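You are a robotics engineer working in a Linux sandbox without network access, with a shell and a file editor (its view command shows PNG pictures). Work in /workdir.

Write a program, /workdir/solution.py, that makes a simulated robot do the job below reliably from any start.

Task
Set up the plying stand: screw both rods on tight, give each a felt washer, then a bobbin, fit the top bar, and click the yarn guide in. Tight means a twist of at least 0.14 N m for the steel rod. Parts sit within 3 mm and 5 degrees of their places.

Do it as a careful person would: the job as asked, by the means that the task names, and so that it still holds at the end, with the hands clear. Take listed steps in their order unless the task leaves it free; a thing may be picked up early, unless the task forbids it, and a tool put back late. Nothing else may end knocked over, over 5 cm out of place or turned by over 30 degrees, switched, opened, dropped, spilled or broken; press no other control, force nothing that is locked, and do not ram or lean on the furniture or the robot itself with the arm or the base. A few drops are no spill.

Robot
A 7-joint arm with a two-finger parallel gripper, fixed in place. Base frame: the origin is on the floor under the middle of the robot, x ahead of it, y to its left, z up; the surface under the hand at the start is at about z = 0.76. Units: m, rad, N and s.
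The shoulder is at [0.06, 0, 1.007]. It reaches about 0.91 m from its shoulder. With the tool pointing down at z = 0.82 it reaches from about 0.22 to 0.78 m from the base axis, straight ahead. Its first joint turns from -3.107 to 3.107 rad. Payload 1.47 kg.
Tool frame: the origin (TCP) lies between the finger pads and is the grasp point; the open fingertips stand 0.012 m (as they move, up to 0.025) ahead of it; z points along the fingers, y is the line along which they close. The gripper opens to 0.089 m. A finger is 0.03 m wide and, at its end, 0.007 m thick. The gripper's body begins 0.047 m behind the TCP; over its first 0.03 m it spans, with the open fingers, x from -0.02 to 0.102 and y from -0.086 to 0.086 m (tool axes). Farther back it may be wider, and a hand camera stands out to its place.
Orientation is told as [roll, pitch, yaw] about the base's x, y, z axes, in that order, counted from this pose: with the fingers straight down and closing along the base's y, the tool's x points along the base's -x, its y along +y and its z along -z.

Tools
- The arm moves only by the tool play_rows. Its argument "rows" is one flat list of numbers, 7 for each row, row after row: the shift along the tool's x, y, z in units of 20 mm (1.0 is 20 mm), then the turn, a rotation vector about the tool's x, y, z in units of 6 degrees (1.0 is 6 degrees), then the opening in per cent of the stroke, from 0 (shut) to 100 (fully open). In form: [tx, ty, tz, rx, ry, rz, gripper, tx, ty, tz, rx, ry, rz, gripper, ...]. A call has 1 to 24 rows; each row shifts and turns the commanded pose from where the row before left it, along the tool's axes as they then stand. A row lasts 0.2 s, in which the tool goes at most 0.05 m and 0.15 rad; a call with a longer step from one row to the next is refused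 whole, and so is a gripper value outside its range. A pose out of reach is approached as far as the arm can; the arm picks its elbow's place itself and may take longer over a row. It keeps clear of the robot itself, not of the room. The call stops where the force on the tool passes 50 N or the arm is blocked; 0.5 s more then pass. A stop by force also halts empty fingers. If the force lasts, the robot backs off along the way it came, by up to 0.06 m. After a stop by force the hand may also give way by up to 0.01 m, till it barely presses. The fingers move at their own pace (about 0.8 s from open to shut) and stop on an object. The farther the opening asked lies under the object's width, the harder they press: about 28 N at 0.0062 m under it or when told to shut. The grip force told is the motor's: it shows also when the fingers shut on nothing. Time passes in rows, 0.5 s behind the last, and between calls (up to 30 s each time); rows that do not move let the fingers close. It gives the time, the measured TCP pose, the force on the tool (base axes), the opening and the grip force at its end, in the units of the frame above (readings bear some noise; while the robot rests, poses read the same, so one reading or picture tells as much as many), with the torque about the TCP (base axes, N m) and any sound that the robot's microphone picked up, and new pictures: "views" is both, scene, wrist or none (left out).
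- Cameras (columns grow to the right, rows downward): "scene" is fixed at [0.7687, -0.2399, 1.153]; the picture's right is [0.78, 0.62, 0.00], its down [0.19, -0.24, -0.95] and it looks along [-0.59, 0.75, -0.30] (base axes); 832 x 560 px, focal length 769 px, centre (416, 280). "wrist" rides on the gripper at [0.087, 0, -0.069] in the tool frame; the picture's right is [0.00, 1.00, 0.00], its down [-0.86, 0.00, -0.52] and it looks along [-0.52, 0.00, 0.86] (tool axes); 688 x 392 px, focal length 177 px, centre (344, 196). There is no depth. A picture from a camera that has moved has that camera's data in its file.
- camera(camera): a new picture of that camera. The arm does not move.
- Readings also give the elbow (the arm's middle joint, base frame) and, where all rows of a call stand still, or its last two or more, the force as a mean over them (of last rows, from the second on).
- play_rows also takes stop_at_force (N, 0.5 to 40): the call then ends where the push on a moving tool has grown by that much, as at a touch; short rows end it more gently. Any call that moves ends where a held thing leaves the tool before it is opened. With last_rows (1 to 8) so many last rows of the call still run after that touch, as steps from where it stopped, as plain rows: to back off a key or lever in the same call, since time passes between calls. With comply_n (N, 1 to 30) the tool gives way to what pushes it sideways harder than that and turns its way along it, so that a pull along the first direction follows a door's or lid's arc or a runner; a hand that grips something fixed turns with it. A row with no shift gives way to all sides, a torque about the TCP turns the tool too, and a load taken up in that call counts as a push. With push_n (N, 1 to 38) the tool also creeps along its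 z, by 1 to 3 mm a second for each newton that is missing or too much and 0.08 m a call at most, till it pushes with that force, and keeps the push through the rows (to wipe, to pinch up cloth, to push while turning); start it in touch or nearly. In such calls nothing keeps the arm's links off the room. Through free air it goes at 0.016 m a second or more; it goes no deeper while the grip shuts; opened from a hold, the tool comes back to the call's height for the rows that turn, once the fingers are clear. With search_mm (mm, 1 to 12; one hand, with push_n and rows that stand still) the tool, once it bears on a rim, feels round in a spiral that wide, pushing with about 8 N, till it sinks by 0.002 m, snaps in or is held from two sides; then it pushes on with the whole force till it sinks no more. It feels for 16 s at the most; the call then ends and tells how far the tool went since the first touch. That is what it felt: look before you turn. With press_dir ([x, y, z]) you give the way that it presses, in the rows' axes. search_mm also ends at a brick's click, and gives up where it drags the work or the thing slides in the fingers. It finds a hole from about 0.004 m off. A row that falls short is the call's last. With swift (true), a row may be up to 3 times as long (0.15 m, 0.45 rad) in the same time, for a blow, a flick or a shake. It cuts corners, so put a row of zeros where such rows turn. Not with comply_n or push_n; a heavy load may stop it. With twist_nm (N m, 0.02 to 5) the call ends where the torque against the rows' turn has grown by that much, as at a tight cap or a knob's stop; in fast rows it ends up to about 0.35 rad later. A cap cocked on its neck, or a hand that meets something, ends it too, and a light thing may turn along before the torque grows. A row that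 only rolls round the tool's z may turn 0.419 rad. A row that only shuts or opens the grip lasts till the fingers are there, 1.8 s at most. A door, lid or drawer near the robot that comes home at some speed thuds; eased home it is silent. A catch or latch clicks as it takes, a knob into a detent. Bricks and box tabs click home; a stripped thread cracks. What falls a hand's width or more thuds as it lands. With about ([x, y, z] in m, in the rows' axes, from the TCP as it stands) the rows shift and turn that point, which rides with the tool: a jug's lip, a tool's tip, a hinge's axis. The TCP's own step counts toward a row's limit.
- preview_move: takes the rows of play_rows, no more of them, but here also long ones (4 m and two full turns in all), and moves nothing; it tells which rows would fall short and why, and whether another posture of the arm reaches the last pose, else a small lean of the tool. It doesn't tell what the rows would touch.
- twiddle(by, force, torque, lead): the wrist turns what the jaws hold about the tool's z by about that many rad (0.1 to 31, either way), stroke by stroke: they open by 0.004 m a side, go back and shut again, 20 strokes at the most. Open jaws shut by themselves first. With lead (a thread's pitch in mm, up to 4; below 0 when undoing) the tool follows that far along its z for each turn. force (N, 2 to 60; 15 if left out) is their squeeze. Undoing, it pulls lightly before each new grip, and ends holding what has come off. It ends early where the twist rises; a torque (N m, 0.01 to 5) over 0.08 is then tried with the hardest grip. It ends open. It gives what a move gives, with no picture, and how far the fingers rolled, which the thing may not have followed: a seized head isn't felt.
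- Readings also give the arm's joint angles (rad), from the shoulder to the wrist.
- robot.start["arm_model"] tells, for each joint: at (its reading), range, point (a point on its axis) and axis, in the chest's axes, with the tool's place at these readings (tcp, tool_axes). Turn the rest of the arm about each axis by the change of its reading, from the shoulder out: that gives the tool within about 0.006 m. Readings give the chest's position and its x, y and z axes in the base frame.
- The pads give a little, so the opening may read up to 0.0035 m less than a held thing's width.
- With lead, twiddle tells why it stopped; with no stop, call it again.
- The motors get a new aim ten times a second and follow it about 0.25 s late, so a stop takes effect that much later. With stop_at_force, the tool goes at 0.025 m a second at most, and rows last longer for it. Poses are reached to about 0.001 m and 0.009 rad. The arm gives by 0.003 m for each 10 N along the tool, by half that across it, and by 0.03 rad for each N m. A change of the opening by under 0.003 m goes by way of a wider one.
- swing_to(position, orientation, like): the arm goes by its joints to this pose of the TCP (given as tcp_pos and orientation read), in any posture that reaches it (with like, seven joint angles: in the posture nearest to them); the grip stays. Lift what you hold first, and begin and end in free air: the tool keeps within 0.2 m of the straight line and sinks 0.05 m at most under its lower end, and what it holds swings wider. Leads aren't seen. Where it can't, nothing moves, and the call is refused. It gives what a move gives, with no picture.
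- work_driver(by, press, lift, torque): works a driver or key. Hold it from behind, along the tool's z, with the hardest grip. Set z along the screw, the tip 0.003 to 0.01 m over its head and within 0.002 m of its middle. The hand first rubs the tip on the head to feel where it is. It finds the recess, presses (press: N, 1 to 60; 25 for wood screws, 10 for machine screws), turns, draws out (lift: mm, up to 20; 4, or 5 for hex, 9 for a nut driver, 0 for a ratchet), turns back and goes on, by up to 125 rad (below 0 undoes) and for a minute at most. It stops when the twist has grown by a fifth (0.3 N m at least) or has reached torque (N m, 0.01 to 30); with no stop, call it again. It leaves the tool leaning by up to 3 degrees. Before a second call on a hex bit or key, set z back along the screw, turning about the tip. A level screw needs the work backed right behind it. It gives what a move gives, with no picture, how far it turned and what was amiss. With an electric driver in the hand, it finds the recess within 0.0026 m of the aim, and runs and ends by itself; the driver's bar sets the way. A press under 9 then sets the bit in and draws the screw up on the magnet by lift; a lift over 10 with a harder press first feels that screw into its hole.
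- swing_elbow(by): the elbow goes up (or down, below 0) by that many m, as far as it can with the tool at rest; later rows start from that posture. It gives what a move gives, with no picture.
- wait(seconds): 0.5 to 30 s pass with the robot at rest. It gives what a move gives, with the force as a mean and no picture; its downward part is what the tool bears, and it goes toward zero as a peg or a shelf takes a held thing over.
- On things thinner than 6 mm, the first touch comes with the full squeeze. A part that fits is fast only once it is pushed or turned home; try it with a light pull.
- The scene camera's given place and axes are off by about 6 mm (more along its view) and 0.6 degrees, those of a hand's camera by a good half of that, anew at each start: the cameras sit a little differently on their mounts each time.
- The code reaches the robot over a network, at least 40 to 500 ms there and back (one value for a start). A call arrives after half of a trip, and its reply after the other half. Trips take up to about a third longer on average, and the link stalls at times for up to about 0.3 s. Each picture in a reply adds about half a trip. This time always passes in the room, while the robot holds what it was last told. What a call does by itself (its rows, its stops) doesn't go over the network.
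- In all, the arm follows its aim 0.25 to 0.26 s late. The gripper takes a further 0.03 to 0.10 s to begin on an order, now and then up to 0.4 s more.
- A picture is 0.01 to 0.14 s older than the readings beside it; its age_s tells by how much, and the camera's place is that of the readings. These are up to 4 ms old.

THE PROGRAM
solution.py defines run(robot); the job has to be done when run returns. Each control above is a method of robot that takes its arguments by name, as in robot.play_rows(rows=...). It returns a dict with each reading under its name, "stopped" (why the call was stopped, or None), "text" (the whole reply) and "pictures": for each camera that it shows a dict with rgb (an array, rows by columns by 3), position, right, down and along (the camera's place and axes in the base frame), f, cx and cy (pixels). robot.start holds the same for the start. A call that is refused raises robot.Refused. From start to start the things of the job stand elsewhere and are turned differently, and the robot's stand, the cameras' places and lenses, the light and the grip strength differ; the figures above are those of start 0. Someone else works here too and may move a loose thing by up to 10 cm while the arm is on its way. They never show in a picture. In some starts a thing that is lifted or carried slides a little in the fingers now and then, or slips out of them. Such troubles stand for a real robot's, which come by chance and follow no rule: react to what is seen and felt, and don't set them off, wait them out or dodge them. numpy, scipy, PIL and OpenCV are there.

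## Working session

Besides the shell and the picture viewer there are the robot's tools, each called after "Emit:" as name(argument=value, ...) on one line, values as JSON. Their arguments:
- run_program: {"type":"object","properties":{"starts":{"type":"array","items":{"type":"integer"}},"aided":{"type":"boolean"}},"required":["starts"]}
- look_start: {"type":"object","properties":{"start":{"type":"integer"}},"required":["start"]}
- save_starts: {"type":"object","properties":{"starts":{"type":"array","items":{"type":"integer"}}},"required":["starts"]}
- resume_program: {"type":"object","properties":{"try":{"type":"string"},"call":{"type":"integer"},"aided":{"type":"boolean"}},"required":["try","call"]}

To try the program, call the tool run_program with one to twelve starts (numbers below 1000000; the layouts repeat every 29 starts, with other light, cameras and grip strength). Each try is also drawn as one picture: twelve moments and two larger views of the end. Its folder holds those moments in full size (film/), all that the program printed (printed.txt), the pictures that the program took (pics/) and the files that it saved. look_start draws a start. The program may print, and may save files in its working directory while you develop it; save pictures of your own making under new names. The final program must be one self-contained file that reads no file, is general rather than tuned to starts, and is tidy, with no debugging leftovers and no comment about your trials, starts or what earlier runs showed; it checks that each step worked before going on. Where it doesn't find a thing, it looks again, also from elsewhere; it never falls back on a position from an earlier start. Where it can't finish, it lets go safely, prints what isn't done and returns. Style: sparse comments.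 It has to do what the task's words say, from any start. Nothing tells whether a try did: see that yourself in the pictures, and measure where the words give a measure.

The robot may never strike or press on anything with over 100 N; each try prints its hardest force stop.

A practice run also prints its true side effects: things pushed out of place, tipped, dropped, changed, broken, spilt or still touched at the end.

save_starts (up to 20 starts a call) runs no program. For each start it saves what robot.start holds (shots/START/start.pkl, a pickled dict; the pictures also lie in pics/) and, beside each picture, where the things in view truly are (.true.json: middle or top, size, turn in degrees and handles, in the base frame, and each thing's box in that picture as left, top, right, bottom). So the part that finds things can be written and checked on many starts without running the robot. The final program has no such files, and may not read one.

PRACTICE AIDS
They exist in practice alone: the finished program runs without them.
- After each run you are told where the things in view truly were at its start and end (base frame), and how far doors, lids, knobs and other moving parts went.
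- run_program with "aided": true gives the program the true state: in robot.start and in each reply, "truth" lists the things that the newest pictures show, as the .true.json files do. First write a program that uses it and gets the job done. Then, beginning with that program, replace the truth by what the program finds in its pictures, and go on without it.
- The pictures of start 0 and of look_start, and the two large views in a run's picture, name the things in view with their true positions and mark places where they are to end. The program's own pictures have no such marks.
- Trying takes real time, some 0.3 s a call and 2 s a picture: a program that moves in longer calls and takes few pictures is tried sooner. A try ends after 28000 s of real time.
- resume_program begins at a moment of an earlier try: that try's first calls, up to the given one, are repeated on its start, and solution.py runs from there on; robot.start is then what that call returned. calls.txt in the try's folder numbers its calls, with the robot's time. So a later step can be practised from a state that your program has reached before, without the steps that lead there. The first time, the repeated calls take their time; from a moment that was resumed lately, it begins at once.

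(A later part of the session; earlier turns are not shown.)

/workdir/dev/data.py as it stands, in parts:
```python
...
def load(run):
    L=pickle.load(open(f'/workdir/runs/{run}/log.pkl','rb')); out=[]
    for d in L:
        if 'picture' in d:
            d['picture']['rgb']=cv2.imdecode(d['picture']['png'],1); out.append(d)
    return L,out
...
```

Emit:
run_program(starts=[11,21,27,13,25,15,0,2,8,14,18,22], aided=true)

```text
start 11: the program ran to its end; ended at 778 s after 460 calls; force stops 0; side effects: none; picture: runs/013_start11/film.png
truly, at the start (base frame, m): plying stand base middle [0.55, 0.472, 0.779], turned -44.0 degrees; felt washer middle [0.677, 0.305, 0.789], turned -43.0 degrees; plying bobbin middle [0.37, 0.514, 0.81], turned 127.0 degrees; felt washer middle [0.727, 0.258, 0.789], turned -43.0 degrees; plying bobbin middle [0.416, 0.605, 0.81], turned 105.0 degrees; top bar middle [0.425, 0.359, 0.767], turned -162.0 degrees; steel rod middle [0.721, 0.346, 0.856], turned -43.0 degrees; steel rod middle [0.765, 0.305, 0.856], turned -43.0 degrees; yarn guide middle [0.661, 0.238, 0.81], turned -43.0 degrees; parts board middle [0.702, 0.282, 0.775], turned -43.0 degrees
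truly, at the end (base frame, m): plying stand base middle [0.55, 0.472, 0.779], turned -44.0 degrees; felt washer middle [0.677, 0.305, 0.789], turned -43.0 degrees; plying bobbin middle [0.37, 0.514, 0.81], turned 127.0 degrees; felt washer middle [0.727, 0.258, 0.789], turned -43.0 degrees; plying bobbin middle [0.416, 0.605, 0.81], turned 105.0 degrees; top bar middle [0.425, 0.359, 0.767], turned -162.0 degrees; steel rod middle [0.597, 0.449, 0.867], turned 58.0 degrees; steel rod middle [0.525, 0.518, 0.867], turned 55.0 degrees; yarn guide middle [0.661, 0.238, 0.81], turned -43.0 degrees
truly, parts that move: ball winder crank turns from 0 (shut) to 360 (open) degrees: 0 at the start, 0 to 0 on the way, 0 at the end; ball winder chuck turns from 0 (shut) to 360 (open) degrees: 0 at the start, 0 to 0 on the way, 0 at the end; ball winder guide arm turns from 0 (shut) to 75 (open) degrees: 0 at the start, 0 to 0 on the way, 0 at the end
Trouble with a rod: the rod does not get tight.
Trouble with a rod: the rod does not get tight.
Trouble with a rod: the rod does not get tight.

start 21: the program ran to its end; ended at 729 s after 435 calls; force stops 0; side effects: none; picture: runs/013_start21/film.png
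truly, at the start (base frame, m): plying stand base middle [0.613, 0.384, 0.779], turned -123.0 degrees; felt washer middle [0.695, 0.258, 0.789], turned -47.0 degrees; plying bobbin middle [0.405, 0.41, 0.81], turned -166.0 degrees; felt washer middle [0.742, 0.207, 0.789], turned -47.0 degrees; plying bobbin middle [0.48, 0.494, 0.81], turned -74.0 degrees; top bar middle [0.26, 0.569, 0.767], turned -47.0 degrees; steel rod middle [0.742, 0.295, 0.856], turned -47.0 degrees; steel rod middle [0.783, 0.252, 0.856], turned -47.0 degrees; yarn guide middle [0.675, 0.192, 0.81], turned -47.0 degrees; parts board middle [0.718, 0.233, 0.775], turned -47.0 degrees
truly, at the end (base frame, m): plying stand base middle [0.614, 0.384, 0.779], turned -123.0 degrees; plying bobbin middle [0.655, 0.418, 0.861], turned 54.0 degrees; plying bobbin middle [0.6, 0.333, 0.861], turned 22.0 degrees; top bar middle [0.264, 0.572, 0.767], turned -58.0 degrees; steel rod middle [0.655, 0.417, 0.867], turned 40.0 degrees; steel rod middle [0.6, 0.333, 0.867], turned 57.0 degrees; yarn guide middle [0.675, 0.192, 0.81], turned -47.0 degrees; ball winder core middle [0.615, 0.714, 0.807], turned -45.0 degrees
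truly, parts that move: ball winder crank turns from 0 (shut) to 360 (open) degrees: 0 at the start, 0 to 0 on the way, 0 at the end; ball winder chuck turns from 0 (shut) to 360 (open) degrees: 0 at the start, 0 to 0 on the way, 0 at the end; ball winder guide arm turns from 0 (shut) to 75 (open) degrees: 0 at the start, 0 to 0 on the way, 0 at the end
Trouble with the top bar: the bar slipped out of the fingers.

start 27: the program ran to its end; ended at 726 s after 414 calls; force stops 0; side effects: ply guide is still touched; picture: runs/013_start27/film.png
truly, at the start (base frame, m): plying stand base middle [0.456, 0.519, 0.779], turned 25.0 degrees; felt washer middle [0.596, 0.291, 0.789], turned -52.0 degrees; plying bobbin middle [0.262, 0.612, 0.81], turned -59.0 degrees; felt washer middle [0.639, 0.237, 0.789], turned -52.0 degrees; plying bobbin middle [0.568, 0.42, 0.81], turned -173.0 degrees; top bar middle [0.231, 0.537, 0.767], turned -49.0 degrees; steel rod middle [0.645, 0.325, 0.856], turned -52.0 degrees; steel rod middle [0.683, 0.278, 0.856], turned -52.0 degrees; yarn guide middle [0.57, 0.227, 0.81], turned -52.0 degrees
truly, at the end (base frame, m): plying stand base middle [0.456, 0.519, 0.779], turned 25.0 degrees; plying bobbin middle [0.494, 0.555, 0.861], turned -23.0 degrees; plying bobbin middle [0.404, 0.512, 0.861], turned 146.0 degrees; top bar middle [0.449, 0.534, 0.931], turned -155.0 degrees; steel rod middle [0.494, 0.555, 0.867], turned 101.0 degrees; steel rod middle [0.404, 0.512, 0.867], turned 111.0 degrees; yarn guide middle [0.382, 0.383, 1.059], turned -43.0 degrees; parts board middle [0.617, 0.264, 0.775], turned -52.0 degrees
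truly, parts that move: ball winder crank turns from 0 (shut) to 360 (open) degrees: 0 at the start, 0 to 0 on the way, 0 at the end; ball winder chuck turns from 0 (shut) to 360 (open) degrees: 0 at the start, 0 to 0 on the way, 0 at the end; ball winder guide arm turns from 0 (shut) to 75 (open) degrees: 0 at the start, 0 to 0 on the way, 0 at the end
Trouble with a bobbin: the bobbin has been moved.
Trouble with the yarn guide: the guide does not go on.
Trouble with the yarn guide: the guide does not go on.
Trouble with the yarn guide: the guide does not go on.

start 13: the program ran to its end; ended at 510 s after 319 calls; force stops 0; side effects: none; picture: runs/013_start13/film.png
truly, at the start (base frame, m): plying stand base middle [0.486, 0.448, 0.779], turned 42.0 degrees; felt washer middle [0.594, 0.352, 0.789], turned -75.0 degrees; plying bobbin middle [0.356, 0.548, 0.81], turned 126.0 degrees; felt washer middle [0.611, 0.285, 0.789], turned -75.0 degrees; plying bobbin middle [0.22, 0.628, 0.81], turned 46.0 degrees; top bar middle [0.513, 0.667, 0.767], turned -132.0 degrees; steel rod middle [0.653, 0.363, 0.856], turned -75.0 degrees; steel rod middle [0.668, 0.305, 0.856], turned -75.0 degrees; yarn guide middle [0.545, 0.303, 0.81], turned -75.0 degrees
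truly, at the end (base frame, m): plying stand base middle [0.486, 0.448, 0.779], turned 41.0 degrees; felt washer middle [0.512, 0.493, 0.808], turned 106.0 degrees; plying bobbin middle [0.513, 0.492, 0.861], turned -158.0 degrees; felt washer middle [0.437, 0.427, 0.808], turned -53.0 degrees; plying bobbin middle [0.438, 0.428, 0.861], turned 58.0 degrees; top bar middle [0.475, 0.46, 0.931], turned -139.0 degrees; steel rod middle [0.438, 0.427, 0.867], turned 81.0 degrees; steel rod middle [0.513, 0.493, 0.867], turned 22.0 degrees; yarn guide middle [0.51, 0.421, 0.821], turned -139.0 degrees; parts board middle [0.603, 0.319, 0.775], turned -75.0 degrees
truly, parts that move: ball winder crank turns from 0 (shut) to 360 (open) degrees: 0 at the start, 0 to 0 on the way, 0 at the end; ball winder chuck turns from 0 (shut) to 360 (open) degrees: 0 at the start, 0 to 0 on the way, 0 at the end; ball winder guide arm turns from 0 (shut) to 75 (open) degrees: 0 at the start, 0 to 0 on the way, 0 at the end

start 25: the program ran to its end; ended at 671 s after 330 calls; force stops 0; side effects: none; picture: runs/013_start25/film.png
truly, at the start (base frame, m): plying stand base middle [0.444, 0.401, 0.779], turned 38.0 degrees; felt washer middle [0.542, 0.346, 0.789], turned -44.0 degrees; plying bobbin middle [0.502, 0.577, 0.81], turned 145.0 degrees; felt washer middle [0.591, 0.298, 0.789], turned -44.0 degrees; plying bobbin middle [0.327, 0.525, 0.81], turned -54.0 degrees; top bar middle [0.206, 0.749, 0.767], turned -127.0 degrees; steel rod middle [0.586, 0.386, 0.856], turned -44.0 degrees; steel rod middle [0.63, 0.345, 0.856], turned -44.0 degrees; yarn guide middle [0.525, 0.278, 0.81], turned -44.0 degrees; parts board middle [0.566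, 0.322, 0.775], turned -44.0 degrees
truly, at the end (base frame, m): plying stand base middle [0.444, 0.401, 0.779], turned 38.0 degrees; felt washer middle [0.473, 0.444, 0.808], turned -177.0 degrees; plying bobbin middle [0.474, 0.444, 0.861], turned -176.0 degrees; felt washer middle [0.394, 0.384, 0.808], turned 26.0 degrees; plying bobbin middle [0.394, 0.382, 0.861], turned 172.0 degrees; top bar middle [0.434, 0.413, 0.931], turned -142.0 degrees; steel rod middle [0.473, 0.445, 0.867], turned 167.0 degrees; steel rod middle [0.394, 0.383, 0.867], turned 74.0 degrees; yarn guide middle [0.466, 0.373, 0.821], turned -141.0 degrees; parts board middle [0.566, 0.322, 0.775], turned -44.0 degrees; ball winder crank middle [0.728, 0.417, 0.823], turned to 0.0 degrees (shut 0.0, open 360.0)
truly, parts that move: ball winder crank turns from 0 (shut) to 360 (open) degrees: 0 at the start, 0 to 0 on the way, 0 at the end; ball winder chuck turns from 0 (shut) to 360 (open) degrees: 0 at the start, 0 to 0 on the way, 0 at the end; ball winder guide arm turns from 0 (shut) to 75 (open) degrees: 0 at the start, 0 to 0 on the way, 0 at the end

start 15: the program ran to its end; ended at 689 s after 527 calls; force stops 0; side effects: none; picture: runs/013_start15/film.png
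truly, at the start (base frame, m): plying stand base middle [0.492, 0.474, 0.779], turned -47.0 degrees; felt washer middle [0.558, 0.304, 0.789], turned -63.0 degrees; plying bobbin middle [0.314, 0.565, 0.81], turned 14.0 degrees; felt washer middle [0.59, 0.243, 0.789], turned -63.0 degrees; plying bobbin middle [0.244, 0.659, 0.81], turned 44.0 degrees; top bar middle [0.391, 0.66, 0.767], turned 157.0 degrees; steel rod middle [0.613, 0.327, 0.856], turned -63.0 degrees; steel rod middle [0.641, 0.274, 0.856], turned -63.0 degrees; yarn guide middle [0.52, 0.246, 0.81], turned -63.0 degrees; parts board middle [0.574, 0.273, 0.775], turned -63.0 degrees
truly, at the end (base frame, m): plying stand base middle [0.492, 0.474, 0.779], turned -47.0 degrees; felt washer middle [0.558, 0.304, 0.789], turned -63.0 degrees; plying bobbin middle [0.314, 0.565, 0.81], turned 14.0 degrees; felt washer middle [0.59, 0.243, 0.789], turned -63.0 degrees; plying bobbin middle [0.244, 0.659, 0.81], turned 44.0 degrees; top bar middle [0.391, 0.66, 0.767], turned 157.0 degrees; steel rod middle [0.469, 0.521, 0.867], turned -148.0 degrees; steel rod middle [0.537, 0.448, 0.867], turned -153.0 degrees; yarn guide middle [0.52, 0.246, 0.81], turned -63.0 degrees; parts board middle [0.574, 0.273, 0.775], turned -63.0 degrees
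truly, parts that move: ball winder crank turns from 0 (shut) to 360 (open) degrees: 0 at the start, 0 to 0 on the way, 0 at the end; ball winder chuck turns from 0 (shut) to 360 (open) degrees: 0 at the start, 0 to 0 on the way, 0 at the end; ball winder guide arm turns from 0 (shut) to 75 (open) degrees: 0 at the start, 0 to 0 on the way, 0 at the end
Trouble with a rod: the rod does not get tight.
Trouble with a rod: the rod does not get tight.
Trouble with a rod: the rod does not get tight.

start 0: the program ran to its end; ended at 533 s after 279 calls; force stops 0; side effects: none; picture: runs/013_start0/film.png
truly, at the start (base frame, m): plying stand base middle [0.309, 0.428, 0.779], turned 140.0 degrees; felt washer middle [0.522, 0.374, 0.789], turned -62.0 degrees; plying bobbin middle [0.373, 0.239, 0.81], turned -178.0 degrees; felt washer middle [0.554, 0.313, 0.789], turned -62.0 degrees; plying bobbin middle [0.486, 0.592, 0.81], turned -112.0 degrees; top bar middle [0.225, 0.605, 0.767], turned -135.0 degrees; steel rod middle [0.577, 0.398, 0.856], turned -62.0 degrees; steel rod middle [0.605, 0.345, 0.856], turned -62.0 degrees; yarn guide middle [0.485, 0.315, 0.81], turned -62.0 degrees; parts board middle [0.538, 0.343, 0.775], turned -62.0 degrees
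truly, at the end (base frame, m): plying stand base middle [0.309, 0.428, 0.779], turned 140.0 degrees; felt washer middle [0.337, 0.383, 0.808], turned 148.0 degrees; plying bobbin middle [0.336, 0.383, 0.861], turned -171.0 degrees; plying bobbin middle [0.26, 0.448, 0.861], turned -35.0 degrees; top bar middle [0.299, 0.416, 0.931], turned -40.0 degrees; steel rod middle [0.26, 0.448, 0.867], turned 60.0 degrees; steel rod middle [0.337, 0.383, 0.867], turned 64.0 degrees; yarn guide middle [0.332, 0.455, 0.821], turned -40.0 degrees; parts board middle [0.538, 0.343, 0.775], turned -62.0 degrees
truly, parts that move: ball winder crank turns from 0 (shut) to 360 (open) degrees: 0 at the start, 0 to 0 on the way, 0 at the end; ball winder chuck turns from 0 (shut) to 360 (open) degrees: 0 at the start, 0 to 0 on the way, 0 at the end; ball winder guide arm turns from 0 (shut) to 75 (open) degrees: 0 at the start, 0 to 0 on the way, 0 at the end

start 2: the program ran to its end; ended at 538 s after 310 calls; force stops 0; side effects: none; picture: runs/013_start2/film.png
truly, at the start (base frame, m): plying stand base middle [0.335, 0.431, 0.779], turned -32.0 degrees; felt washer middle [0.457, 0.31, 0.789], turned -50.0 degrees; plying bobbin middle [0.361, 0.656, 0.81], turned 22.0 degrees; felt washer middle [0.502, 0.258, 0.789], turned -50.0 degrees; plying bobbin middle [0.412, 0.574, 0.81], turned 135.0 degrees; top bar middle [0.159, 0.582, 0.767], turned 103.0 degrees; steel rod middle [0.506, 0.346, 0.856], turned -50.0 degrees; steel rod middle [0.545, 0.3, 0.856], turned -50.0 degrees; yarn guide middle [0.433, 0.245, 0.81], turned -50.0 degrees; parts board middle [0.479, 0.284, 0.775], turned -50.0 degrees
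truly, at the end (base frame, m): plying stand base middle [0.334, 0.431, 0.779], turned -31.0 degrees; plying bobbin middle [0.385, 0.419, 0.861], turned 69.0 degrees; plying bobbin middle [0.299, 0.47, 0.861], turned -15.0 degrees; top bar middle [0.342, 0.445, 0.931], turned -31.0 degrees; steel rod middle [0.385, 0.418, 0.867], turned -5.0 degrees; steel rod middle [0.3, 0.47, 0.867], turned 13.0 degrees; yarn guide middle [0.315, 0.4, 0.821], turned -23.0 degrees; parts board middle [0.479, 0.284, 0.775], turned -50.0 degrees; ball winder crank middle [0.657, 0.417, 0.823], turned to 0.0 degrees (shut 0.0, open 360.0)
truly, parts that move: ball winder crank turns from 0 (shut) to 360 (open) degrees: 0 at the start, 0 to 0 on the way, 0 at the end; ball winder chuck turns from 0 (shut) to 360 (open) degrees: 0 at the start, 0 to 0 on the way, 0 at the end; ball winder guide arm turns from 0 (shut) to 75 (open) degrees: 0 at the start, 0 to 0 on the way, 0 at the end

start 8: the program ran to its end; ended at 479 s after 285 calls; force stops 0; side effects: none; picture: runs/013_start8/film.png
truly, at the start (base frame, m): plying stand base middle [0.349, 0.378, 0.779], turned -42.0 degrees; felt washer middle [0.48, 0.259, 0.789], turned -64.0 degrees; plying bobbin middle [0.243, 0.326, 0.81], turned 36.0 degrees; felt washer middle [0.51, 0.197, 0.789], turned -64.0 degrees; plying bobbin middle [0.402, 0.533, 0.81], turned -26.0 degrees; top bar middle [0.102, 0.548, 0.767], turned -166.0 degrees; steel rod middle [0.536, 0.282, 0.856], turned -64.0 degrees; steel rod middle [0.562, 0.228, 0.856], turned -64.0 degrees; yarn guide middle [0.441, 0.202, 0.81], turned -64.0 degrees
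truly, at the end (base frame, m): plying stand base middle [0.349, 0.378, 0.779], turned -42.0 degrees; felt washer middle [0.397, 0.356, 0.808], turned -42.0 degrees; plying bobbin middle [0.397, 0.357, 0.861], turned 42.0 degrees; felt washer middle [0.322, 0.423, 0.808], turned 111.0 degrees; plying bobbin middle [0.323, 0.424, 0.861], turned -35.0 degrees; top bar middle [0.36, 0.39, 0.931], turned -42.0 degrees; steel rod middle [0.322, 0.423, 0.867], turned -142.0 degrees; steel rod middle [0.397, 0.357, 0.867], turned -140.0 degrees; yarn guide middle [0.325, 0.351, 0.821], turned -42.0 degrees; parts board middle [0.495, 0.228, 0.775], turned -64.0 degrees; ball winder crank middle [0.657, 0.347, 0.823], turned to 0.0 degrees (shut 0.0, open 360.0)
truly, parts that move: ball winder crank turns from 0 (shut) to 360 (open) degrees: 0 at the start, 0 to 0 on the way, 0 at the end; ball winder chuck turns from 0 (shut) to 360 (open) degrees: 0 at the start, 0 to 0 on the way, 0 at the end; ball winder guide arm turns from 0 (shut) to 75 (open) degrees: 0 at the start, 0 to 0 on the way, 0 at the end

start 14: the program ran to its end; ended at 476 s after 293 calls; force stops 0; side effects: none; picture: runs/013_start14/film.png
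truly, at the start (base frame, m): plying stand base middle [0.431, 0.299, 0.779], turned 52.0 degrees; felt washer middle [0.53, 0.208, 0.789], turned -28.0 degrees; plying bobbin middle [0.295, 0.356, 0.81], turned -39.0 degrees; felt washer middle [0.591, 0.176, 0.789], turned -28.0 degrees; plying bobbin middle [0.331, 0.509, 0.81], turned -25.0 degrees; top bar middle [0.182, 0.447, 0.767], turned 172.0 degrees; steel rod middle [0.562, 0.259, 0.856], turned -28.0 degrees; steel rod middle [0.615, 0.231, 0.856], turned -28.0 degrees; yarn guide middle [0.532, 0.139, 0.81], turned -28.0 degrees; parts board middle [0.561, 0.192, 0.775], turned -28.0 degrees
truly, at the end (base frame, m): plying stand base middle [0.431, 0.299, 0.779], turned 52.0 degrees; felt washer middle [0.449, 0.348, 0.808], turned 78.0 degrees; plying bobbin middle [0.449, 0.349, 0.861], turned -89.0 degrees; felt washer middle [0.388, 0.269, 0.808], turned 117.0 degrees; plying bobbin middle [0.387, 0.269, 0.861], turned 23.0 degrees; top bar middle [0.419, 0.309, 0.931], turned 52.0 degrees; steel rod middle [0.449, 0.348, 0.867], turned -148.0 degrees; steel rod middle [0.387, 0.27, 0.867], turned -141.0 degrees; yarn guide middle [0.459, 0.277, 0.821], turned -128.0 degrees; parts board middle [0.561, 0.192, 0.775], turned -28.0 degrees; ball winder crank middle [0.728, 0.276, 0.823], turned to 0.0 degrees (shut 0.0, open 360.0)
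truly, parts that move: ball winder crank turns from 0 (shut) to 360 (open) degrees: 0 at the start, 0 to 0 on the way, 0 at the end; ball winder chuck turns from 0 (shut) to 360 (open) degrees: 0 at the start, 0 to 0 on the way, 0 at the end; ball winder guide arm turns from 0 (shut) to 75 (open) degrees: 0 at the start, 0 to 0 on the way, 0 at the end

start 18: the program ran to its end; ended at 526 s after 306 calls; force stops 0; side effects: none; picture: runs/013_start18/film.png
truly, at the start (base frame, m): plying stand base middle [0.435, 0.502, 0.779], turned -102.0 degrees; felt washer middle [0.522, 0.379, 0.789], turned -43.0 degrees; plying bobbin middle [0.274, 0.556, 0.81], turned 30.0 degrees; felt washer middle [0.573, 0.332, 0.789], turned -43.0 degrees; plying bobbin middle [0.379, 0.695, 0.81], turned -170.0 degrees; top bar middle [0.18, 0.73, 0.767], turned -106.0 degrees; steel rod middle [0.566, 0.42, 0.856], turned -43.0 degrees; steel rod middle [0.61, 0.379, 0.856], turned -43.0 degrees; yarn guide middle [0.506, 0.312, 0.81], turned -43.0 degrees; parts board middle [0.547, 0.356, 0.775], turned -43.0 degrees
truly, at the end (base frame, m): plying stand base middle [0.435, 0.503, 0.779], turned -103.0 degrees; plying bobbin middle [0.462, 0.548, 0.861], turned 120.0 degrees; plying bobbin middle [0.439, 0.451, 0.861], turned -85.0 degrees; top bar middle [0.451, 0.5, 0.931], turned -103.0 degrees; steel rod middle [0.462, 0.548, 0.867], turned 132.0 degrees; steel rod middle [0.44, 0.45, 0.867], turned 77.0 degrees; yarn guide middle [0.4, 0.511, 0.821], turned 77.0 degrees; parts board middle [0.547, 0.355, 0.775], turned -43.0 degrees
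truly, parts that move: ball winder crank turns from 0 (shut) to 360 (open) degrees: 0 at the start, 0 to 0 on the way, 0 at the end; ball winder chuck turns from 0 (shut) to 360 (open) degrees: 0 at the start, 0 to 0 on the way, 0 at the end; ball winder guide arm turns from 0 (shut) to 75 (open) degrees: 0 at the start, 0 to 0 on the way, 0 at the end

start 22: the program ran to its end; ended at 355 s after 259 calls; force stops 0; side effects: none; picture: runs/013_start22/film.png
truly, at the start (base frame, m): plying stand base middle [0.409, 0.435, 0.779], turned -136.0 degrees; felt washer middle [0.466, 0.309, 0.789], turned -61.0 degrees; plying bobbin middle [0.335, 0.559, 0.81], turned 149.0 degrees; felt washer middle [0.499, 0.249, 0.789], turned -61.0 degrees; plying bobbin middle [0.264, 0.329, 0.81], turned -22.0 degrees; top bar middle [0.155, 0.608, 0.767], turned 98.0 degrees; steel rod middle [0.521, 0.334, 0.856], turned -61.0 degrees; steel rod middle [0.55, 0.282, 0.856], turned -61.0 degrees; yarn guide middle [0.43, 0.25, 0.81], turned -61.0 degrees; parts board middle [0.483, 0.279, 0.775], turned -61.0 degrees
truly, at the end (base frame, m): plying stand base middle [0.409, 0.435, 0.779], turned -137.0 degrees; felt washer middle [0.466, 0.309, 0.789], turned -61.0 degrees; plying bobbin middle [0.335, 0.559, 0.81], turned 149.0 degrees; felt washer middle [0.499, 0.249, 0.789], turned -61.0 degrees; plying bobbin middle [0.264, 0.329, 0.81], turned -22.0 degrees; top bar middle [0.155, 0.608, 0.767], turned 98.0 degrees; steel rod middle [0.384, 0.389, 0.872], turned -152.0 degrees; steel rod middle [0.456, 0.458, 0.867], turned -142.0 degrees; yarn guide middle [0.43, 0.25, 0.81], turned -61.0 degrees; parts board middle [0.483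, 0.279, 0.775], turned -61.0 degrees; ball winder crank middle [0.693, 0.311, 0.823], turned to 0.0 degrees (shut 0.0, open 360.0); ball winder core middle [0.438, 0.679, 0.807], turned -45.0 degrees
truly, parts that move: ball winder crank turns from 0 (shut) to 360 (open) degrees: 0 at the start, 0 to 0 on the way, 0 at the end; ball winder chuck turns from 0 (shut) to 360 (open) degrees: 0 at the start, 0 to 0 on the way, 0 at the end; ball winder guide arm turns from 0 (shut) to 75 (open) degrees: 0 at the start, 0 to 0 on the way, 0 at the end
Trouble with a rod: the rod is not over its place.
Trouble with a rod: the hand did not get to its place.
Trouble with a rod: the rod does not get tight.
```

```bash
cd /workdir; cat > dev/moves.py <<'E'
import sys,pickle,numpy as np
for run in sys.argv[1:]:
    L=pickle.load(open(f'/workdir/runs/{run}/log.pkl','rb')); last={}; out=[]
    for d in L:
        T=d.get('truth') or []
        for t in T:
            if t['name'] in ('plying stand base','parts board','top bar','plying bobbin') and t['foot_top_z'][0]<.763:
                p=np.r_[t['centre'][:2],t['yaw']]; seen=last.setdefault(t['name'],[])
                if seen and min(np.linalg.norm(p[:2]-q[:2]) for q in seen)>.004 and not (t['name']=='plying bobbin' and len(seen)<2): out.append('%d %s %s %s -> %s'%(d['n'],'>'.join(d['stack'][-5:]),t['name'],seen[-1],p))
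                if not seen or min(np.linalg.norm(p[:2]-q[:2]) for q in seen)>.004: seen.append(p)
    sl=[l.split()[2]+':'+l[l.index('['):].strip().replace(' ',' ') for l in open(f'/workdir/runs/{run}/trace.txt') if 'held' in l and '##' in l and (np.linalg.norm(np.array(l[l.index('[')+1:l.index(']')].split(),float))>1.8 or int(float(l.split()[-1]))>3)]
    print(run,out,sl)
E
python3 dev/moves.py $(cd runs; ls -d 012_* 013_*) | cut -c1-600
```

```text
012_start1 ['277 fit_bar>pick>travel plying stand base [  0.352   0.305 126.   ] -> [  0.404   0.377 179.   ]'] ['rod:[ 0.5 -0.2  3.7] tilt 0']
012_start14 [] []
012_start2 ['146 fit_rod>start_thread>present>travel plying stand base [  0.335   0.431 -32.   ] -> [  0.294   0.47  -60.   ]'] ['rod:[-15.9 -44.3  26.8] tilt 0']
012_start20 [] ['bar:[-0.4  0.2 -1.9] tilt 0']
012_start5 ['262 fit_bar>pick>travel plying stand base [  0.427   0.444 121.   ] -> [ 0.371  0.406 82.   ]'] []
012_start7 ['335 fit_bar>pick>travel plying stand base [  0.405   0.324 142.   ] -> [   0.421    0.414 -154.   ]', '335 fit_bar>pick>travel top bar [  0.447   0.519 168.   ] -> [  0.447   0.523 173.   ]', '336 fit_bar>pick>travel plying stand base [   0.421    0.414 -154.   ] -> [  0.488   0.441 -97.   ]', '336 fit_bar>pick>travel top bar [  0.447   0.523 173.   ] -> [   0.438    0.559 -163.   ]'] []
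013_start0 [] ['bar:[-0.4 -0.3  2.1] tilt 0']
013_start11 [] []
013_start13 [] []
013_start14 [] []
013_start15 [] []
013_start18 [] ['washer:[ 1.8 -0.6 -0.9] tilt 2']
013_start2 [] ['bobbin:[-6.   0.5  8.3] tilt 3']
013_start21 ['434 fit_bar>pick>shift top bar [  0.26    0.569 -47.   ] -> [  0.264   0.572 -58.   ]'] ['rod:[-1.  -0.2  1.5] tilt 1', 'bar:[-4.4 -5.1 31.6] tilt 0']
013_start22 [] ['rod:[ 0.6 -0.2 17.7] tilt 0']
013_start25 [] ['bobbin:[-0.9 -0.1  3.9] tilt 0']
013_start27 ['269 fit_bobbin>fit_round>pick>travel plying bobbin [   0.568    0.42  -173.   ] -> [   0.632    0.425 -173.   ]'] ['guide:[ 1.6  1.6 -1. ] tilt 3', 'guide:[1.  1.5 0.5] tilt 4', 'guide:[-0.   1.  -0.1] tilt 4', 'guide:[-0.6  1.2  0. ] tilt 4', 'guide:[-0.2  1.4 -0.1] tilt 4', 'guide:[-0.5  1.6 -0. ] tilt 4', 'guide:[ 0.7  1.8 -0.1] tilt 5', 'guide:[ 0.1  1.3 -0.8] tilt 5', 'guide:[1.1 1.3 0.3] tilt 6', 'guide:[-0.5  1.4 -0.3] tilt 6', 'guide:[ 0.7  1.8 -0.2] tilt 6', 'guide:[-0.3  1.  -0.5] tilt 7', 'guide:[0.1 1.6 0.1] tilt 8', 'guide:[ 0.8  1.7 -0.4] tilt 38']
013_start8 [] []
```

```bash
cd /workdir && cat > dev/tr.py <<'E'
import sys,re
run,a,b=sys.argv[1],int(sys.argv[2]),int(sys.argv[3]); on=False
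for l in open(f'/workdir/runs/{run}/trace.txt'):
    w=l.split()
    if w and w[0].isdigit(): on=a<=int(w[0])<=b
    if on and (len(sys.argv)<5 or re.search(sys.argv[4],l)):
        l=re.sub(r'stopped in row (\d+): the (force|torque|held)[^;]*(;.*)?',r'STOP\1\2',l.rstrip()); l=re.sub(r' q \S+ (\S+) (\S+)',r' q\1,\2',l); l=l.replace(', ',',').replace('0.','.'); l=re.sub(r'^(\d+) \w+>',r'\1 ',l)
        print(l[:210])
E
for r in 22 21 27; do echo == $r; grep -n "##.*Trouble" runs/013_start$r/trace.txt | head -3; done; n=$(grep -B1 "##.*Trouble" runs/013_start22/trace.txt | head -1 | cut -d' ' -f1); grep -B14 -A8 -m1 "##.*Trouble" runs/013_start22/trace.txt | cut -c1-200; grep -B12 -A3 -m1 "##.*Trouble" runs/013_start21/trace.txt | cut -c1-200
```

```text
== 22
114:   ## Trouble with a rod: the rod is not over its place.
125:   ## Trouble with a rod: the hand did not get to its place.
262:   ## Trouble with a rod: the rod does not get tight.
== 21
444:   ## Trouble with the top bar: the bar slipped out of the fingers.
== 27
278:   ## Trouble with a bobbin: the bobbin has been moved.
366:   ## Trouble with the yarn guide: the guide does not go on.
403:   ## Trouble with the yarn guide: the guide does not go on.
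98 travel>settle>swing t178 [0.5209, 0.3341, 0.9835] [0.003, 0.002, 1.759] F [0.5, -0.1, 0.1] -0.04 gap 0.03 q -0.115 1.567 1.984
99 pick>look>snap camera
100 pick>settle>swing t179 [0.5208, 0.3339, 0.9826] [0.003, 0.002, 1.759] F [0.6, -0.4, -0.6] -0.03 gap 0.03 q -0.115 1.569 1.984
101 pick>descend>shift t184 [0.5201, 0.3342, 0.9066] [0.003, 0.002, 1.759] F [-0.5, 0.2, -0.1] 0.03 gap 0.03 q -0.108 1.714 1.979
102 pick>look>snap camera
103 fit_rod>pick>shift t184 [0.5213, 0.3339, 0.9068] [0.003, 0.002, 1.759] F [-0.1, -0.2, 0.0] -0.01 gap 0.03 q -0.108 1.709 1.979
104 fit_rod>pick>grip t186 [0.5213, 0.334, 0.9067] [0.001, 0.002, 1.759] F [0.2, 0.3, -0.2] 0.0 gap 0.0101 q -0.108 1.71 1.979
105 fit_rod>pick>shift t187 [0.5216, 0.3338, 0.9371] [0.003, 0.002, 1.757] F [0.2, -0.1, -1.2] 0.01 gap 0.0097 q -0.11 1.66 1.981
106 start_thread>present>travel t189 [0.523, 0.3335, 1.0984] [0.005, 0.002, 1.759] F [0.6, -0.6, -1.7] 0.02 gap 0.0097 q -0.106 1.176 1.984
107 start_thread>present>travel t195 [0.437, 0.3718, 1.0973] [0.005, 0.007, -1.697] F [-0.9, -0.4, -1.6] 0.0 gap 0.0097 q 0.248 1.445 -0.635
108 start_thread>present>travel t200 [0.3829, 0.3894, 0.9434] [-0.001, -0.002, 0.181] F [-1.7, -4.1, 0.0] 0.01 gap 0.0097 q 0.412 1.937 -2.393
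109 travel>settle>swing t200 [0.3829, 0.3893, 0.9434] [-0.002, -0.002, 0.176] F [0.8, 1.0, -5.0] 0.0 gap 0.0097 q 0.412 1.941 -2.388
110 present>look>snap camera
   ##    held rod offset in tool [ 0.6 -0.2 17.7] tilt 0
   ## Trouble with a rod: the rod is not over its place.
111 start_thread>present>shift t202 [0.3834, 0.3899, 0.9648] [-0.002, -0.002, 0.175] F [0.8, -0.1, -1.4] 0.0 gap 0.0097 q 0.414 1.897 -2.393
112 present>look>snap camera
   ##    held rod offset in tool [-0.6  0.1  0.4] tilt 0
113 present>settle>swing t203 [0.3833, 0.3897, 0.9505] [-0.002, 0.0, 0.175] F [-0.2, -0.4, -0.6] 0.0 gap 0.0097 q 0.414 1.923 -2.388
114 start_thread>descend>shift t204 [0.3833, 0.389, 0.9434] [0.0, -0.002, 0.175] F [-0.3, -0.1, 0.6] -0.02 gap 0.0097 q 0.414 1.939 -2.386 stopped in row 4: the force on the tool changed by as much as
115 start_thread>descend>shift t205 [0.3833, 0.389, 0.9434] [-0.002, 0.0, 0.175] F [-0.3, -0.2, -0.1] 0.04 gap 0.0097 q 0.414 1.939 -2.386 stopped in row 2: the force on the tool changed by as much as
116 fit_rod>start_thread>sweep t210 [0.3834, 0.3887, 0.9422] [-0.002, -0.002, 1.576] F [0.7, -0.3, -0.5] 0.02 gap 0.0097 q 0.127 1.944 2.457
117 start_thread>holds_fast>shift t211 [0.3833, 0.3886, 0.9422] [-0.002, -0.002, 1.576] F [0.5, 0.0, -4.8] -0.04 gap 0.0097 q 0.127 1.944 2.457
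423 insert>descend>shift t712 [0.601, 0.3366, 0.9121] [0.004, 0.211, -1.801] F [1.2, -0.5, 1.8] -0.03 gap 0.0569 q 0.38 1.564 -0.787
424 fit_round>release>grip t713 [0.6004, 0.3366, 0.9104] [0.004, 0.211, -1.801] F [0.1, -0.9, -0.3] 0.0 gap 0.0761 q 0.38 1.569 -0.787
425 fit_bar>pick>travel t715 [0.6021, 0.3375, 0.9892] [0.002, 0.209, -1.803] F [-0.4, 0.7, 0.3] 0.01 gap 0.0761 q 0.393 1.407 -0.777
426 fit_bar>pick>travel t720 [0.2605, 0.5729, 0.8258] [-0.002, 0.173, 2.325] F [0.6, -0.2, 0.5] 0.0 gap 0.036 q 0.141 1.482 2.246
427 travel>settle>swing t721 [0.2595, 0.5693, 0.8259] [-0.002, 0.173, 2.326] F [0.0, 0.1, -0.8] 0.0 gap 0.036 q 0.143 1.503 2.248
428 pick>look>snap camera
429 pick>settle>swing t722 [0.2596, 0.5695, 0.826] [-0.002, 0.173, 2.326] F [0.6, 0.1, 0.2] 0.02 gap 0.036 q 0.143 1.501 2.248
430 pick>descend>shift t725 [0.2605, 0.568, 0.7882] [-0.001, 0.173, 2.325] F [0.3, -0.2, 0.0] 0.02 gap 0.036 q 0.133 1.527 2.262
431 pick>look>snap camera
432 fit_bar>pick>shift t726 [0.2606, 0.5695, 0.7901] [-0.002, 0.173, 2.327] F [0.1, 0.2, 0.5] 0.0 gap 0.036 q 0.133 1.518 2.26
433 fit_bar>pick>grip t727 [0.2607, 0.5695, 0.7901] [-0.002, 0.173, 2.318] F [-1.2, -0.1, 0.1] 0.02 gap 0.0221 q 0.131 1.517 2.267
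434 fit_bar>pick>shift t728 [0.2596, 0.5693, 0.822] [0.0, 0.173, 2.318] F [-0.2, -0.9, -0.7] 0.01 gap 0.0058 q 0.138 1.503 2.255
   ## Trouble with the top bar: the bar slipped out of the fingers.
435 look>snap camera
   ##    held bar offset in tool [-4.4 -5.1 31.6] tilt 0
```

```bash
cd /workdir && for r in 27 13 25 0 2 8 14 18; do echo "== $r $(grep 'fit_guide>pick>grip' runs/013_start$r/trace.txt | head -1 | grep -o 'gap [0-9.]*') $(grep 'held guide' runs/013_start$r/trace.txt | head -3 | cut -c32- | tr '\n' ' ')"; done; python3 dev/tr.py 013_start27 312 335; grep -n "tighten>" runs/013_start11/trace.txt | head -1;  grep "tighten" runs/013_start11/trace.txt | awk '{printf "%s ", $1}' | cut -c1-300
```

```text
== 27 gap 0.0197 ool [ 0.   0.2 -0.4] tilt 1 ool [ 0.8  1.  -0.4] tilt 2 ool [ 0.5  1.3 -0.5] tilt 3 
== 13 gap 0.0196 ool [-1.2 -0.3 -0.5] tilt 1 
== 25 gap 0.0198 ool [0.  0.3 0.3] tilt 1 
== 0 gap 0.0193 ool [0.8 0.3 0.7] tilt 1 
== 2 gap 0.0194 ool [ 0.5 -0.3 -0.8] tilt 0 
== 8 gap 0.0196 ool [ 0.1  0.5 -0.2] tilt 0 
== 14 gap 0.0197 ool [ 0.4 -0.9  0.3] tilt 0 
== 18 gap 0.0196 ool [-0.4 -0.3  0.4] tilt 1 
312 look>snap camera
313 settle>swing t615 [.5697,.2266,.9079] [.004,-.176,-2.477] F [-.5,-.3,-.9] -.02 gap .0361 q1.534,-.15
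314 descend>shift t618 [.568,.2265,.8621] [.004,-.176,-2.477] F [.0,.1,.1] -.02 gap .0361 q1.604,-.138
315 look>snap camera
316 pick>shift t619 [.5695,.2271,.8617] [.004,-.176,-2.475] F [-.9,-.1,-.1] -.03 gap .0361 q1.597,-.138
317 pick>grip t620 [.5696,.2271,.8618] [.004,-.176,-2.475] F [-.8,1.1,.1] .0 gap .0197 q1.597,-.138
318 pick>shift t622 [.57,.2277,.8923] [.004,-.176,-2.475] F [.7,.8,-.9] .0 gap .0197 q1.553,-.147
319 present>travel t624 [.5701,.2272,1.0686] [.004,-.178,-2.477] F [.9,-.6,-.7] -.01 gap .0197 q1.058,-.178
320 present>travel t628 [.4715,.4874,.9043] [-.002,-.183,2.012] F [-.8,-.3,.4] -.04 gap .0197 q1.457,1.873
321 settle>swing t629 [.4713,.4862,.9044] [.003,-.178,2.01] F [.6,-.2,-.1] -.01 gap .0197 q1.449,1.878
322 look>snap camera
   ##    held guide offset in tool [ .   .2 -.4] tilt 1
323 settle>swing t631 [.4717,.4868,.8935] [.003,-.178,2.01] F [.1,-.9,-.2] .01 gap .0197 q1.463,1.873
324 descend>shift t632 [.4708,.486,.8865] [.005,-.178,2.01] F [-.1,-.7,-.3] .04 gap .0197 q1.477,1.871 STOP4force
325 descend>shift t633 [.4709,.4861,.8864] [.005,-.178,2.01] F [-.1,-.1,-.6] .0 gap .0197 q1.477,1.871 STOP2force
326 present>shift t634 [.4707,.4862,.9045] [.003,-.178,2.01] F [-.3,.4,-.1] -.02 gap .0197 q1.454,1.878
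327 look>snap camera
   ##    held guide offset in tool [ .8  1.  -.4] tilt 2
328 settle>swing t636 [.4718,.4866,.8925] [.005,-.178,2.01] F [-.2,.6,-1.2] -.01 gap .0197 q1.463,1.873
329 descend>shift t637 [.4708,.4859,.8866] [.005,-.178,2.01] F [-.9,-.2,.0] .01 gap .0197 q1.477,1.869 STOP4force
330 descend>shift t638 [.4708,.4862,.8866] [.005,-.178,2.01] F [-.2,.9,.7] -.01 gap .0197 q1.475,1.869 STOP3force
331 present>shift t639 [.4711,.4861,.9044] [.003,-.178,2.01] F [.2,.3,.1] -.03 gap .0197 q1.452,1.876
332 look>snap camera
   ##    held guide offset in tool [ .5  1.3 -.5] tilt 3
333 settle>swing t640 [.4722,.4868,.8932] [.003,-.178,2.01] F [.3,.4,.8] .0 gap .0197 q1.463,1.873
334 descend>shift t642 [.4724,.4865,.8865] [.005,-.178,2.01] F [-.6,-.5,.3] .03 gap .0197 q1.47,1.869 STOP3force
335 descend>shift t643 [.4728,.487,.8864] [.005,-.178,2.01] F [-.8,-1.0,1.8] .01 gap .0197 q1.464,1.869 STOP3force
89:87 fit_rod>tighten>travel t221 [0.523, 0.2766, 0.9993] [-0.004, -0.002, 2.731] F [0.3, -0.1, -0.5] 0.01 gap 0.0301 q -0.307 1.681 0.897
87 88 90 91 92 93 94 95 96 97 98 99 100 101 102 103 104 105 106 107 108 109 110 111 112 113 114 115 116 117 118 119 120 121 122 123 124 125 126 127 128 129 130 131 132 133 217 218 220 221 222 223 224 225 226 227 228 229 230 231 232 233 234 235 236 237 238 239 240 241 242 243 244 245 246 247 248 249 
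```

```bash
cd /workdir && python3 dev/tr.py 013_start11 92 133 | awk '{print $1,$2,$5,$7,$8,$10}' | sed 's/tighten>//' | cut -c1-90 | paste - - ; python3 dev/tr.py 013_start11 221 246| awk '{print $1,$2,$4,$5,$7,$8,$10}' | sed 's/tighten>//' | cut -c1-110; python3 dev/tr.py 013_start15 250 270| awk '{print $1,$2,$4,$5,$7,$8,$10}' | sed 's/tighten>//' | cut -c1-110
```

```text
92 descend>shift [-.003,-.682,2.182] [.1,-.4,-.1] .0 .04	93 settle>swing [-.002,-.682,2.182] [-.3,.3,-.4] .0 .04
94 grip [-.002,-.682,2.18] [-.3,-.2,.7] -.02 .0248	95 sweep [-.005,-.681,2.101] [2.5,.2,.0] .05 .0248
96 sweep [-.005,-.675,2.014] [3.2,1.5,.3] .11 .0248	97 rest [-.005,-.675,2.014] [3.1,1.9,.9] .11 .0248
98 rest [-.005,-.675,2.014] [4.6,1.0,.0] .13 .0248	99 rest [-.005,-.674,2.014] [3.5,1.6,-.5] .07 .0248
100 rest [-.005,-.674,2.014] [2.8,1.2,.1] .18 .0248	101 sweep [-.005,-.684,1.922] [4.8,3.9,.1] .03 .0248
102 sweep [-.007,-.682,1.839] [2.6,1.5,.2] .02 .0248	103 sweep [-.003,-.678,1.749] [2.9,2.8,.8] .11 .0248
104 rest [-.003,-.678,1.749] [3.2,2.2,-.3] .11 .0248	105 rest [-.003,-.677,1.747] [2.9,2.0,1.1] .09 .0248
106 sweep [-.003,-.683,1.665] [3.1,2.3,.0] .19 .0248	107 rest [-.004,-.679,1.662] [2.6,2.0,.3] .17 .0248
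108 rest [-.004,-.679,1.662] [3.9,2.4,-.2] .13 .0248	109 rest [-.004,-.679,1.662] [3.5,3.5,.1] .16 .0248
110 rest [-.004,-.679,1.662] [2.8,2.3,-.5] .14 .0248	111 sweep [-.009,-.681,1.583] [.2,.9,1.6] .18 .0248
112 rest [-.009,-.681,1.583] [.2,1.2,2.4] .18 .0248	113 rest [-.009,-.681,1.581] [.3,1.3,2.2] .14 .0248
114 rest [-.009,-.681,1.581] [.2,.6,2.7] .13 .0248	115 rest [-.009,-.681,1.581] [-.1,1.0,2.3] .15 .0248
116 sweep [-.002,-.681,1.489] [2.3,3.1,.7] .11 .0248	117 sweep [-.002,-.682,1.398] [.6,1.5,.8] .08 .0248
118 grip [.0,-.674,1.398] [.7,-.6,-.8] .03 .0402	119 sweep [-.003,-.677,2.176] [-.5,.0,.6] .04 .0402
120 settle>swing [-.004,-.679,2.183] [-.3,.1,.4] .01 .0402	121 grip [-.004,-.679,2.185] [-.2,-.5,-.9] .02 .025
122 sweep [-.003,-.682,2.094] [.4,2.6,-.4] .07 .025	123 sweep [.0,-.681,2.011] [-1.1,.6,.6] .14 .025
124 rest [.0,-.68,2.009] [-.5,-.3,.5] .17 .025	125 rest [.0,-.68,2.009] [-.6,-.2,.0] .13 .025
126 rest [.0,-.68,2.009] [.0,-1.3,.4] .09 .025	127 rest [.0,-.68,2.009] [-.3,-1.0,.1] .16 .025
128 sweep [-.005,-.681,1.928] [.0,.2,.4] .19 .025	129 rest [-.005,-.681,1.928] [.4,1.1,.5] .17 .025
130 rest [-.005,-.681,1.928] [.7,1.5,.5] .19 .025	131 rest [-.005,-.681,1.928] [-.4,1.0,.6] .16 .025
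132 rest [-.005,-.681,1.928] [.6,.2,.6] .17 .025	133 grip [-.005,-.681,1.92] [-.3,.4,.7] .01 .0404
221 settle>swing [.5257,.5112,.9203] [.005,-.679,1.711] [.9,.2,.5] -.02 .0402
222 descend>shift [.5263,.5117,.822] [.005,-.679,1.711] [-.6,.4,.5] -.03 .0402
223 settle>swing [.5261,.5114,.8197] [.005,-.679,1.711] [.3,-.2,-.1] .0 .0402
224 grip [.5263,.5115,.8201] [.004,-.679,1.711] [-.7,-.1,.3] .02 .0248
225 sweep [.5257,.5114,.8201] [.002,-.681,1.623] [2.5,2.8,-.4] .13 .0248
226 rest [.5257,.5114,.8201] [.002,-.681,1.623] [3.3,3.4,-.6] .09 .0248
227 rest [.5257,.5114,.8201] [.002,-.681,1.623] [3.3,3.3,.6] .11 .0248
228 rest [.5257,.5114,.8201] [.002,-.681,1.623] [2.4,2.1,-.2] .03 .0248
229 sweep [.5252,.5112,.8204] [.0,-.682,1.543] [2.5,.9,-.2] .11 .0248
230 rest [.5252,.5112,.8204] [-.002,-.682,1.543] [1.9,.7,-.1] .15 .0248
231 rest [.5252,.5112,.8204] [-.002,-.682,1.543] [2.4,.6,.3] .13 .0248
232 rest [.5252,.5112,.8204] [-.002,-.682,1.543] [2.0,1.3,-.4] .15 .0248
233 rest [.5252,.5112,.8204] [-.002,-.682,1.543] [2.9,-.2,-1.2] .11 .0248
234 grip [.5239,.5117,.8212] [-.002,-.682,1.534] [-.6,.5,.4] .0 .0403
235 sweep [.5262,.512,.8214] [-.004,-.681,1.721] [-.1,.5,.6] .03 .0403
236 settle>swing [.5261,.5118,.8202] [-.004,-.681,1.719] [.4,.5,-.3] -.02 .0403
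237 grip [.5261,.5116,.8203] [-.002,-.681,1.708] [.0,.5,.3] -.02 .0251
238 sweep [.5256,.5111,.8201] [-.002,-.684,1.623] [.8,1.5,.0] .02 .0251
239 sweep [.5251,.5112,.8202] [-.002,-.677,1.545] [.5,1.0,.2] .15 .0251
240 rest [.5251,.5112,.8202] [-.002,-.677,1.543] [.7,1.4,-.7] .2 .0251
241 rest [.5251,.5112,.8202] [-.002,-.677,1.543] [.6,.8,-.7] .14 .0251
242 rest [.5251,.5112,.8202] [-.002,-.677,1.543] [.6,.7,-.3] .11 .0251
243 rest [.5251,.5113,.8202] [-.002,-.677,1.543] [.0,1.6,-.7] .12 .0251
244 grip [.5251,.5112,.8201] [-.002,-.677,1.543] [.8,.2,.5] -.01 .0402
245 sweep [.527,.5106,.8216] [.003,-.679,1.704] [-.8,.2,-.6] .0 .0402
246 settle>swing [.5261,.512,.82] [.005,-.679,1.712] [-.4,.3,.1] .0 .0402
250 rest [.4653,.5269,.8195] [-.005,-.682,-.829] [.3,-.7,.1] .14 .0251
251 rest [.4653,.5269,.8195] [-.005,-.682,-.829] [.4,.1,.2] .11 .0251
252 rest [.4653,.5269,.8195] [-.005,-.682,-.829] [-.6,-.5,.6] .1 .0251
253 rest [.4653,.5269,.8195] [-.005,-.682,-.831] [.9,.6,.3] .12 .0251
254 grip [.4653,.527,.8196] [-.005,-.682,-.84] [-.7,-.5,-.8] .02 .0389
255 sweep [.4638,.5261,.8203] [.0,-.683,-.578] [-.1,-.4,.6] .0 .0389
256 settle>swing [.4641,.526,.82] [.0,-.681,-.58] [-.3,.0,-.2] .02 .0389
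257 grip [.4638,.5257,.82] [-.002,-.681,-.58] [-1.4,-2.0,-.3] -.05 .0246
258 sweep [.4644,.5258,.82] [-.004,-.681,-.658] [-1.1,-.4,-.1] .12 .0246
259 rest [.4644,.5259,.82] [-.004,-.681,-.659] [.3,-.5,.4] .14 .0246
260 rest [.4644,.5259,.82] [-.004,-.681,-.659] [.9,-.8,.2] .05 .0246
261 sweep [.4646,.5264,.8201] [-.005,-.68,-.743] [-1.0,-1.6,2.1] .08 .0246
262 sweep [.4651,.5268,.82] [-.004,-.681,-.831] [-.4,-.8,1.0] .12 .0246
263 grip [.4651,.5268,.8199] [-.004,-.681,-.839] [.5,-.9,.1] .01 .0389
264 sweep [.4639,.5255,.8194] [-.005,-.679,-.576] [.7,-.2,-.1] .02 .0396
265 settle>swing [.4644,.5253,.8195] [-.004,-.677,-.579] [.3,1.0,.8] -.02 .0394
266 grip [.4644,.5253,.8195] [-.004,-.677,-.579] [.3,-.4,-.2] -.01 .0249
267 sweep [.4645,.5256,.8193] [.0,-.679,-.663] [.4,-1.3,.1] .12 .0249
268 sweep [.4647,.5266,.8196] [-.002,-.679,-.747] [-.2,.8,.4] .1 .0249
269 sweep [.4652,.5271,.8196] [-.008,-.677,-.831] [1.6,.6,-1.9] .17 .0249
270 rest [.4652,.5271,.8196] [-.009,-.677,-.832] [.3,1.3,-4.9] .09 .0249
```

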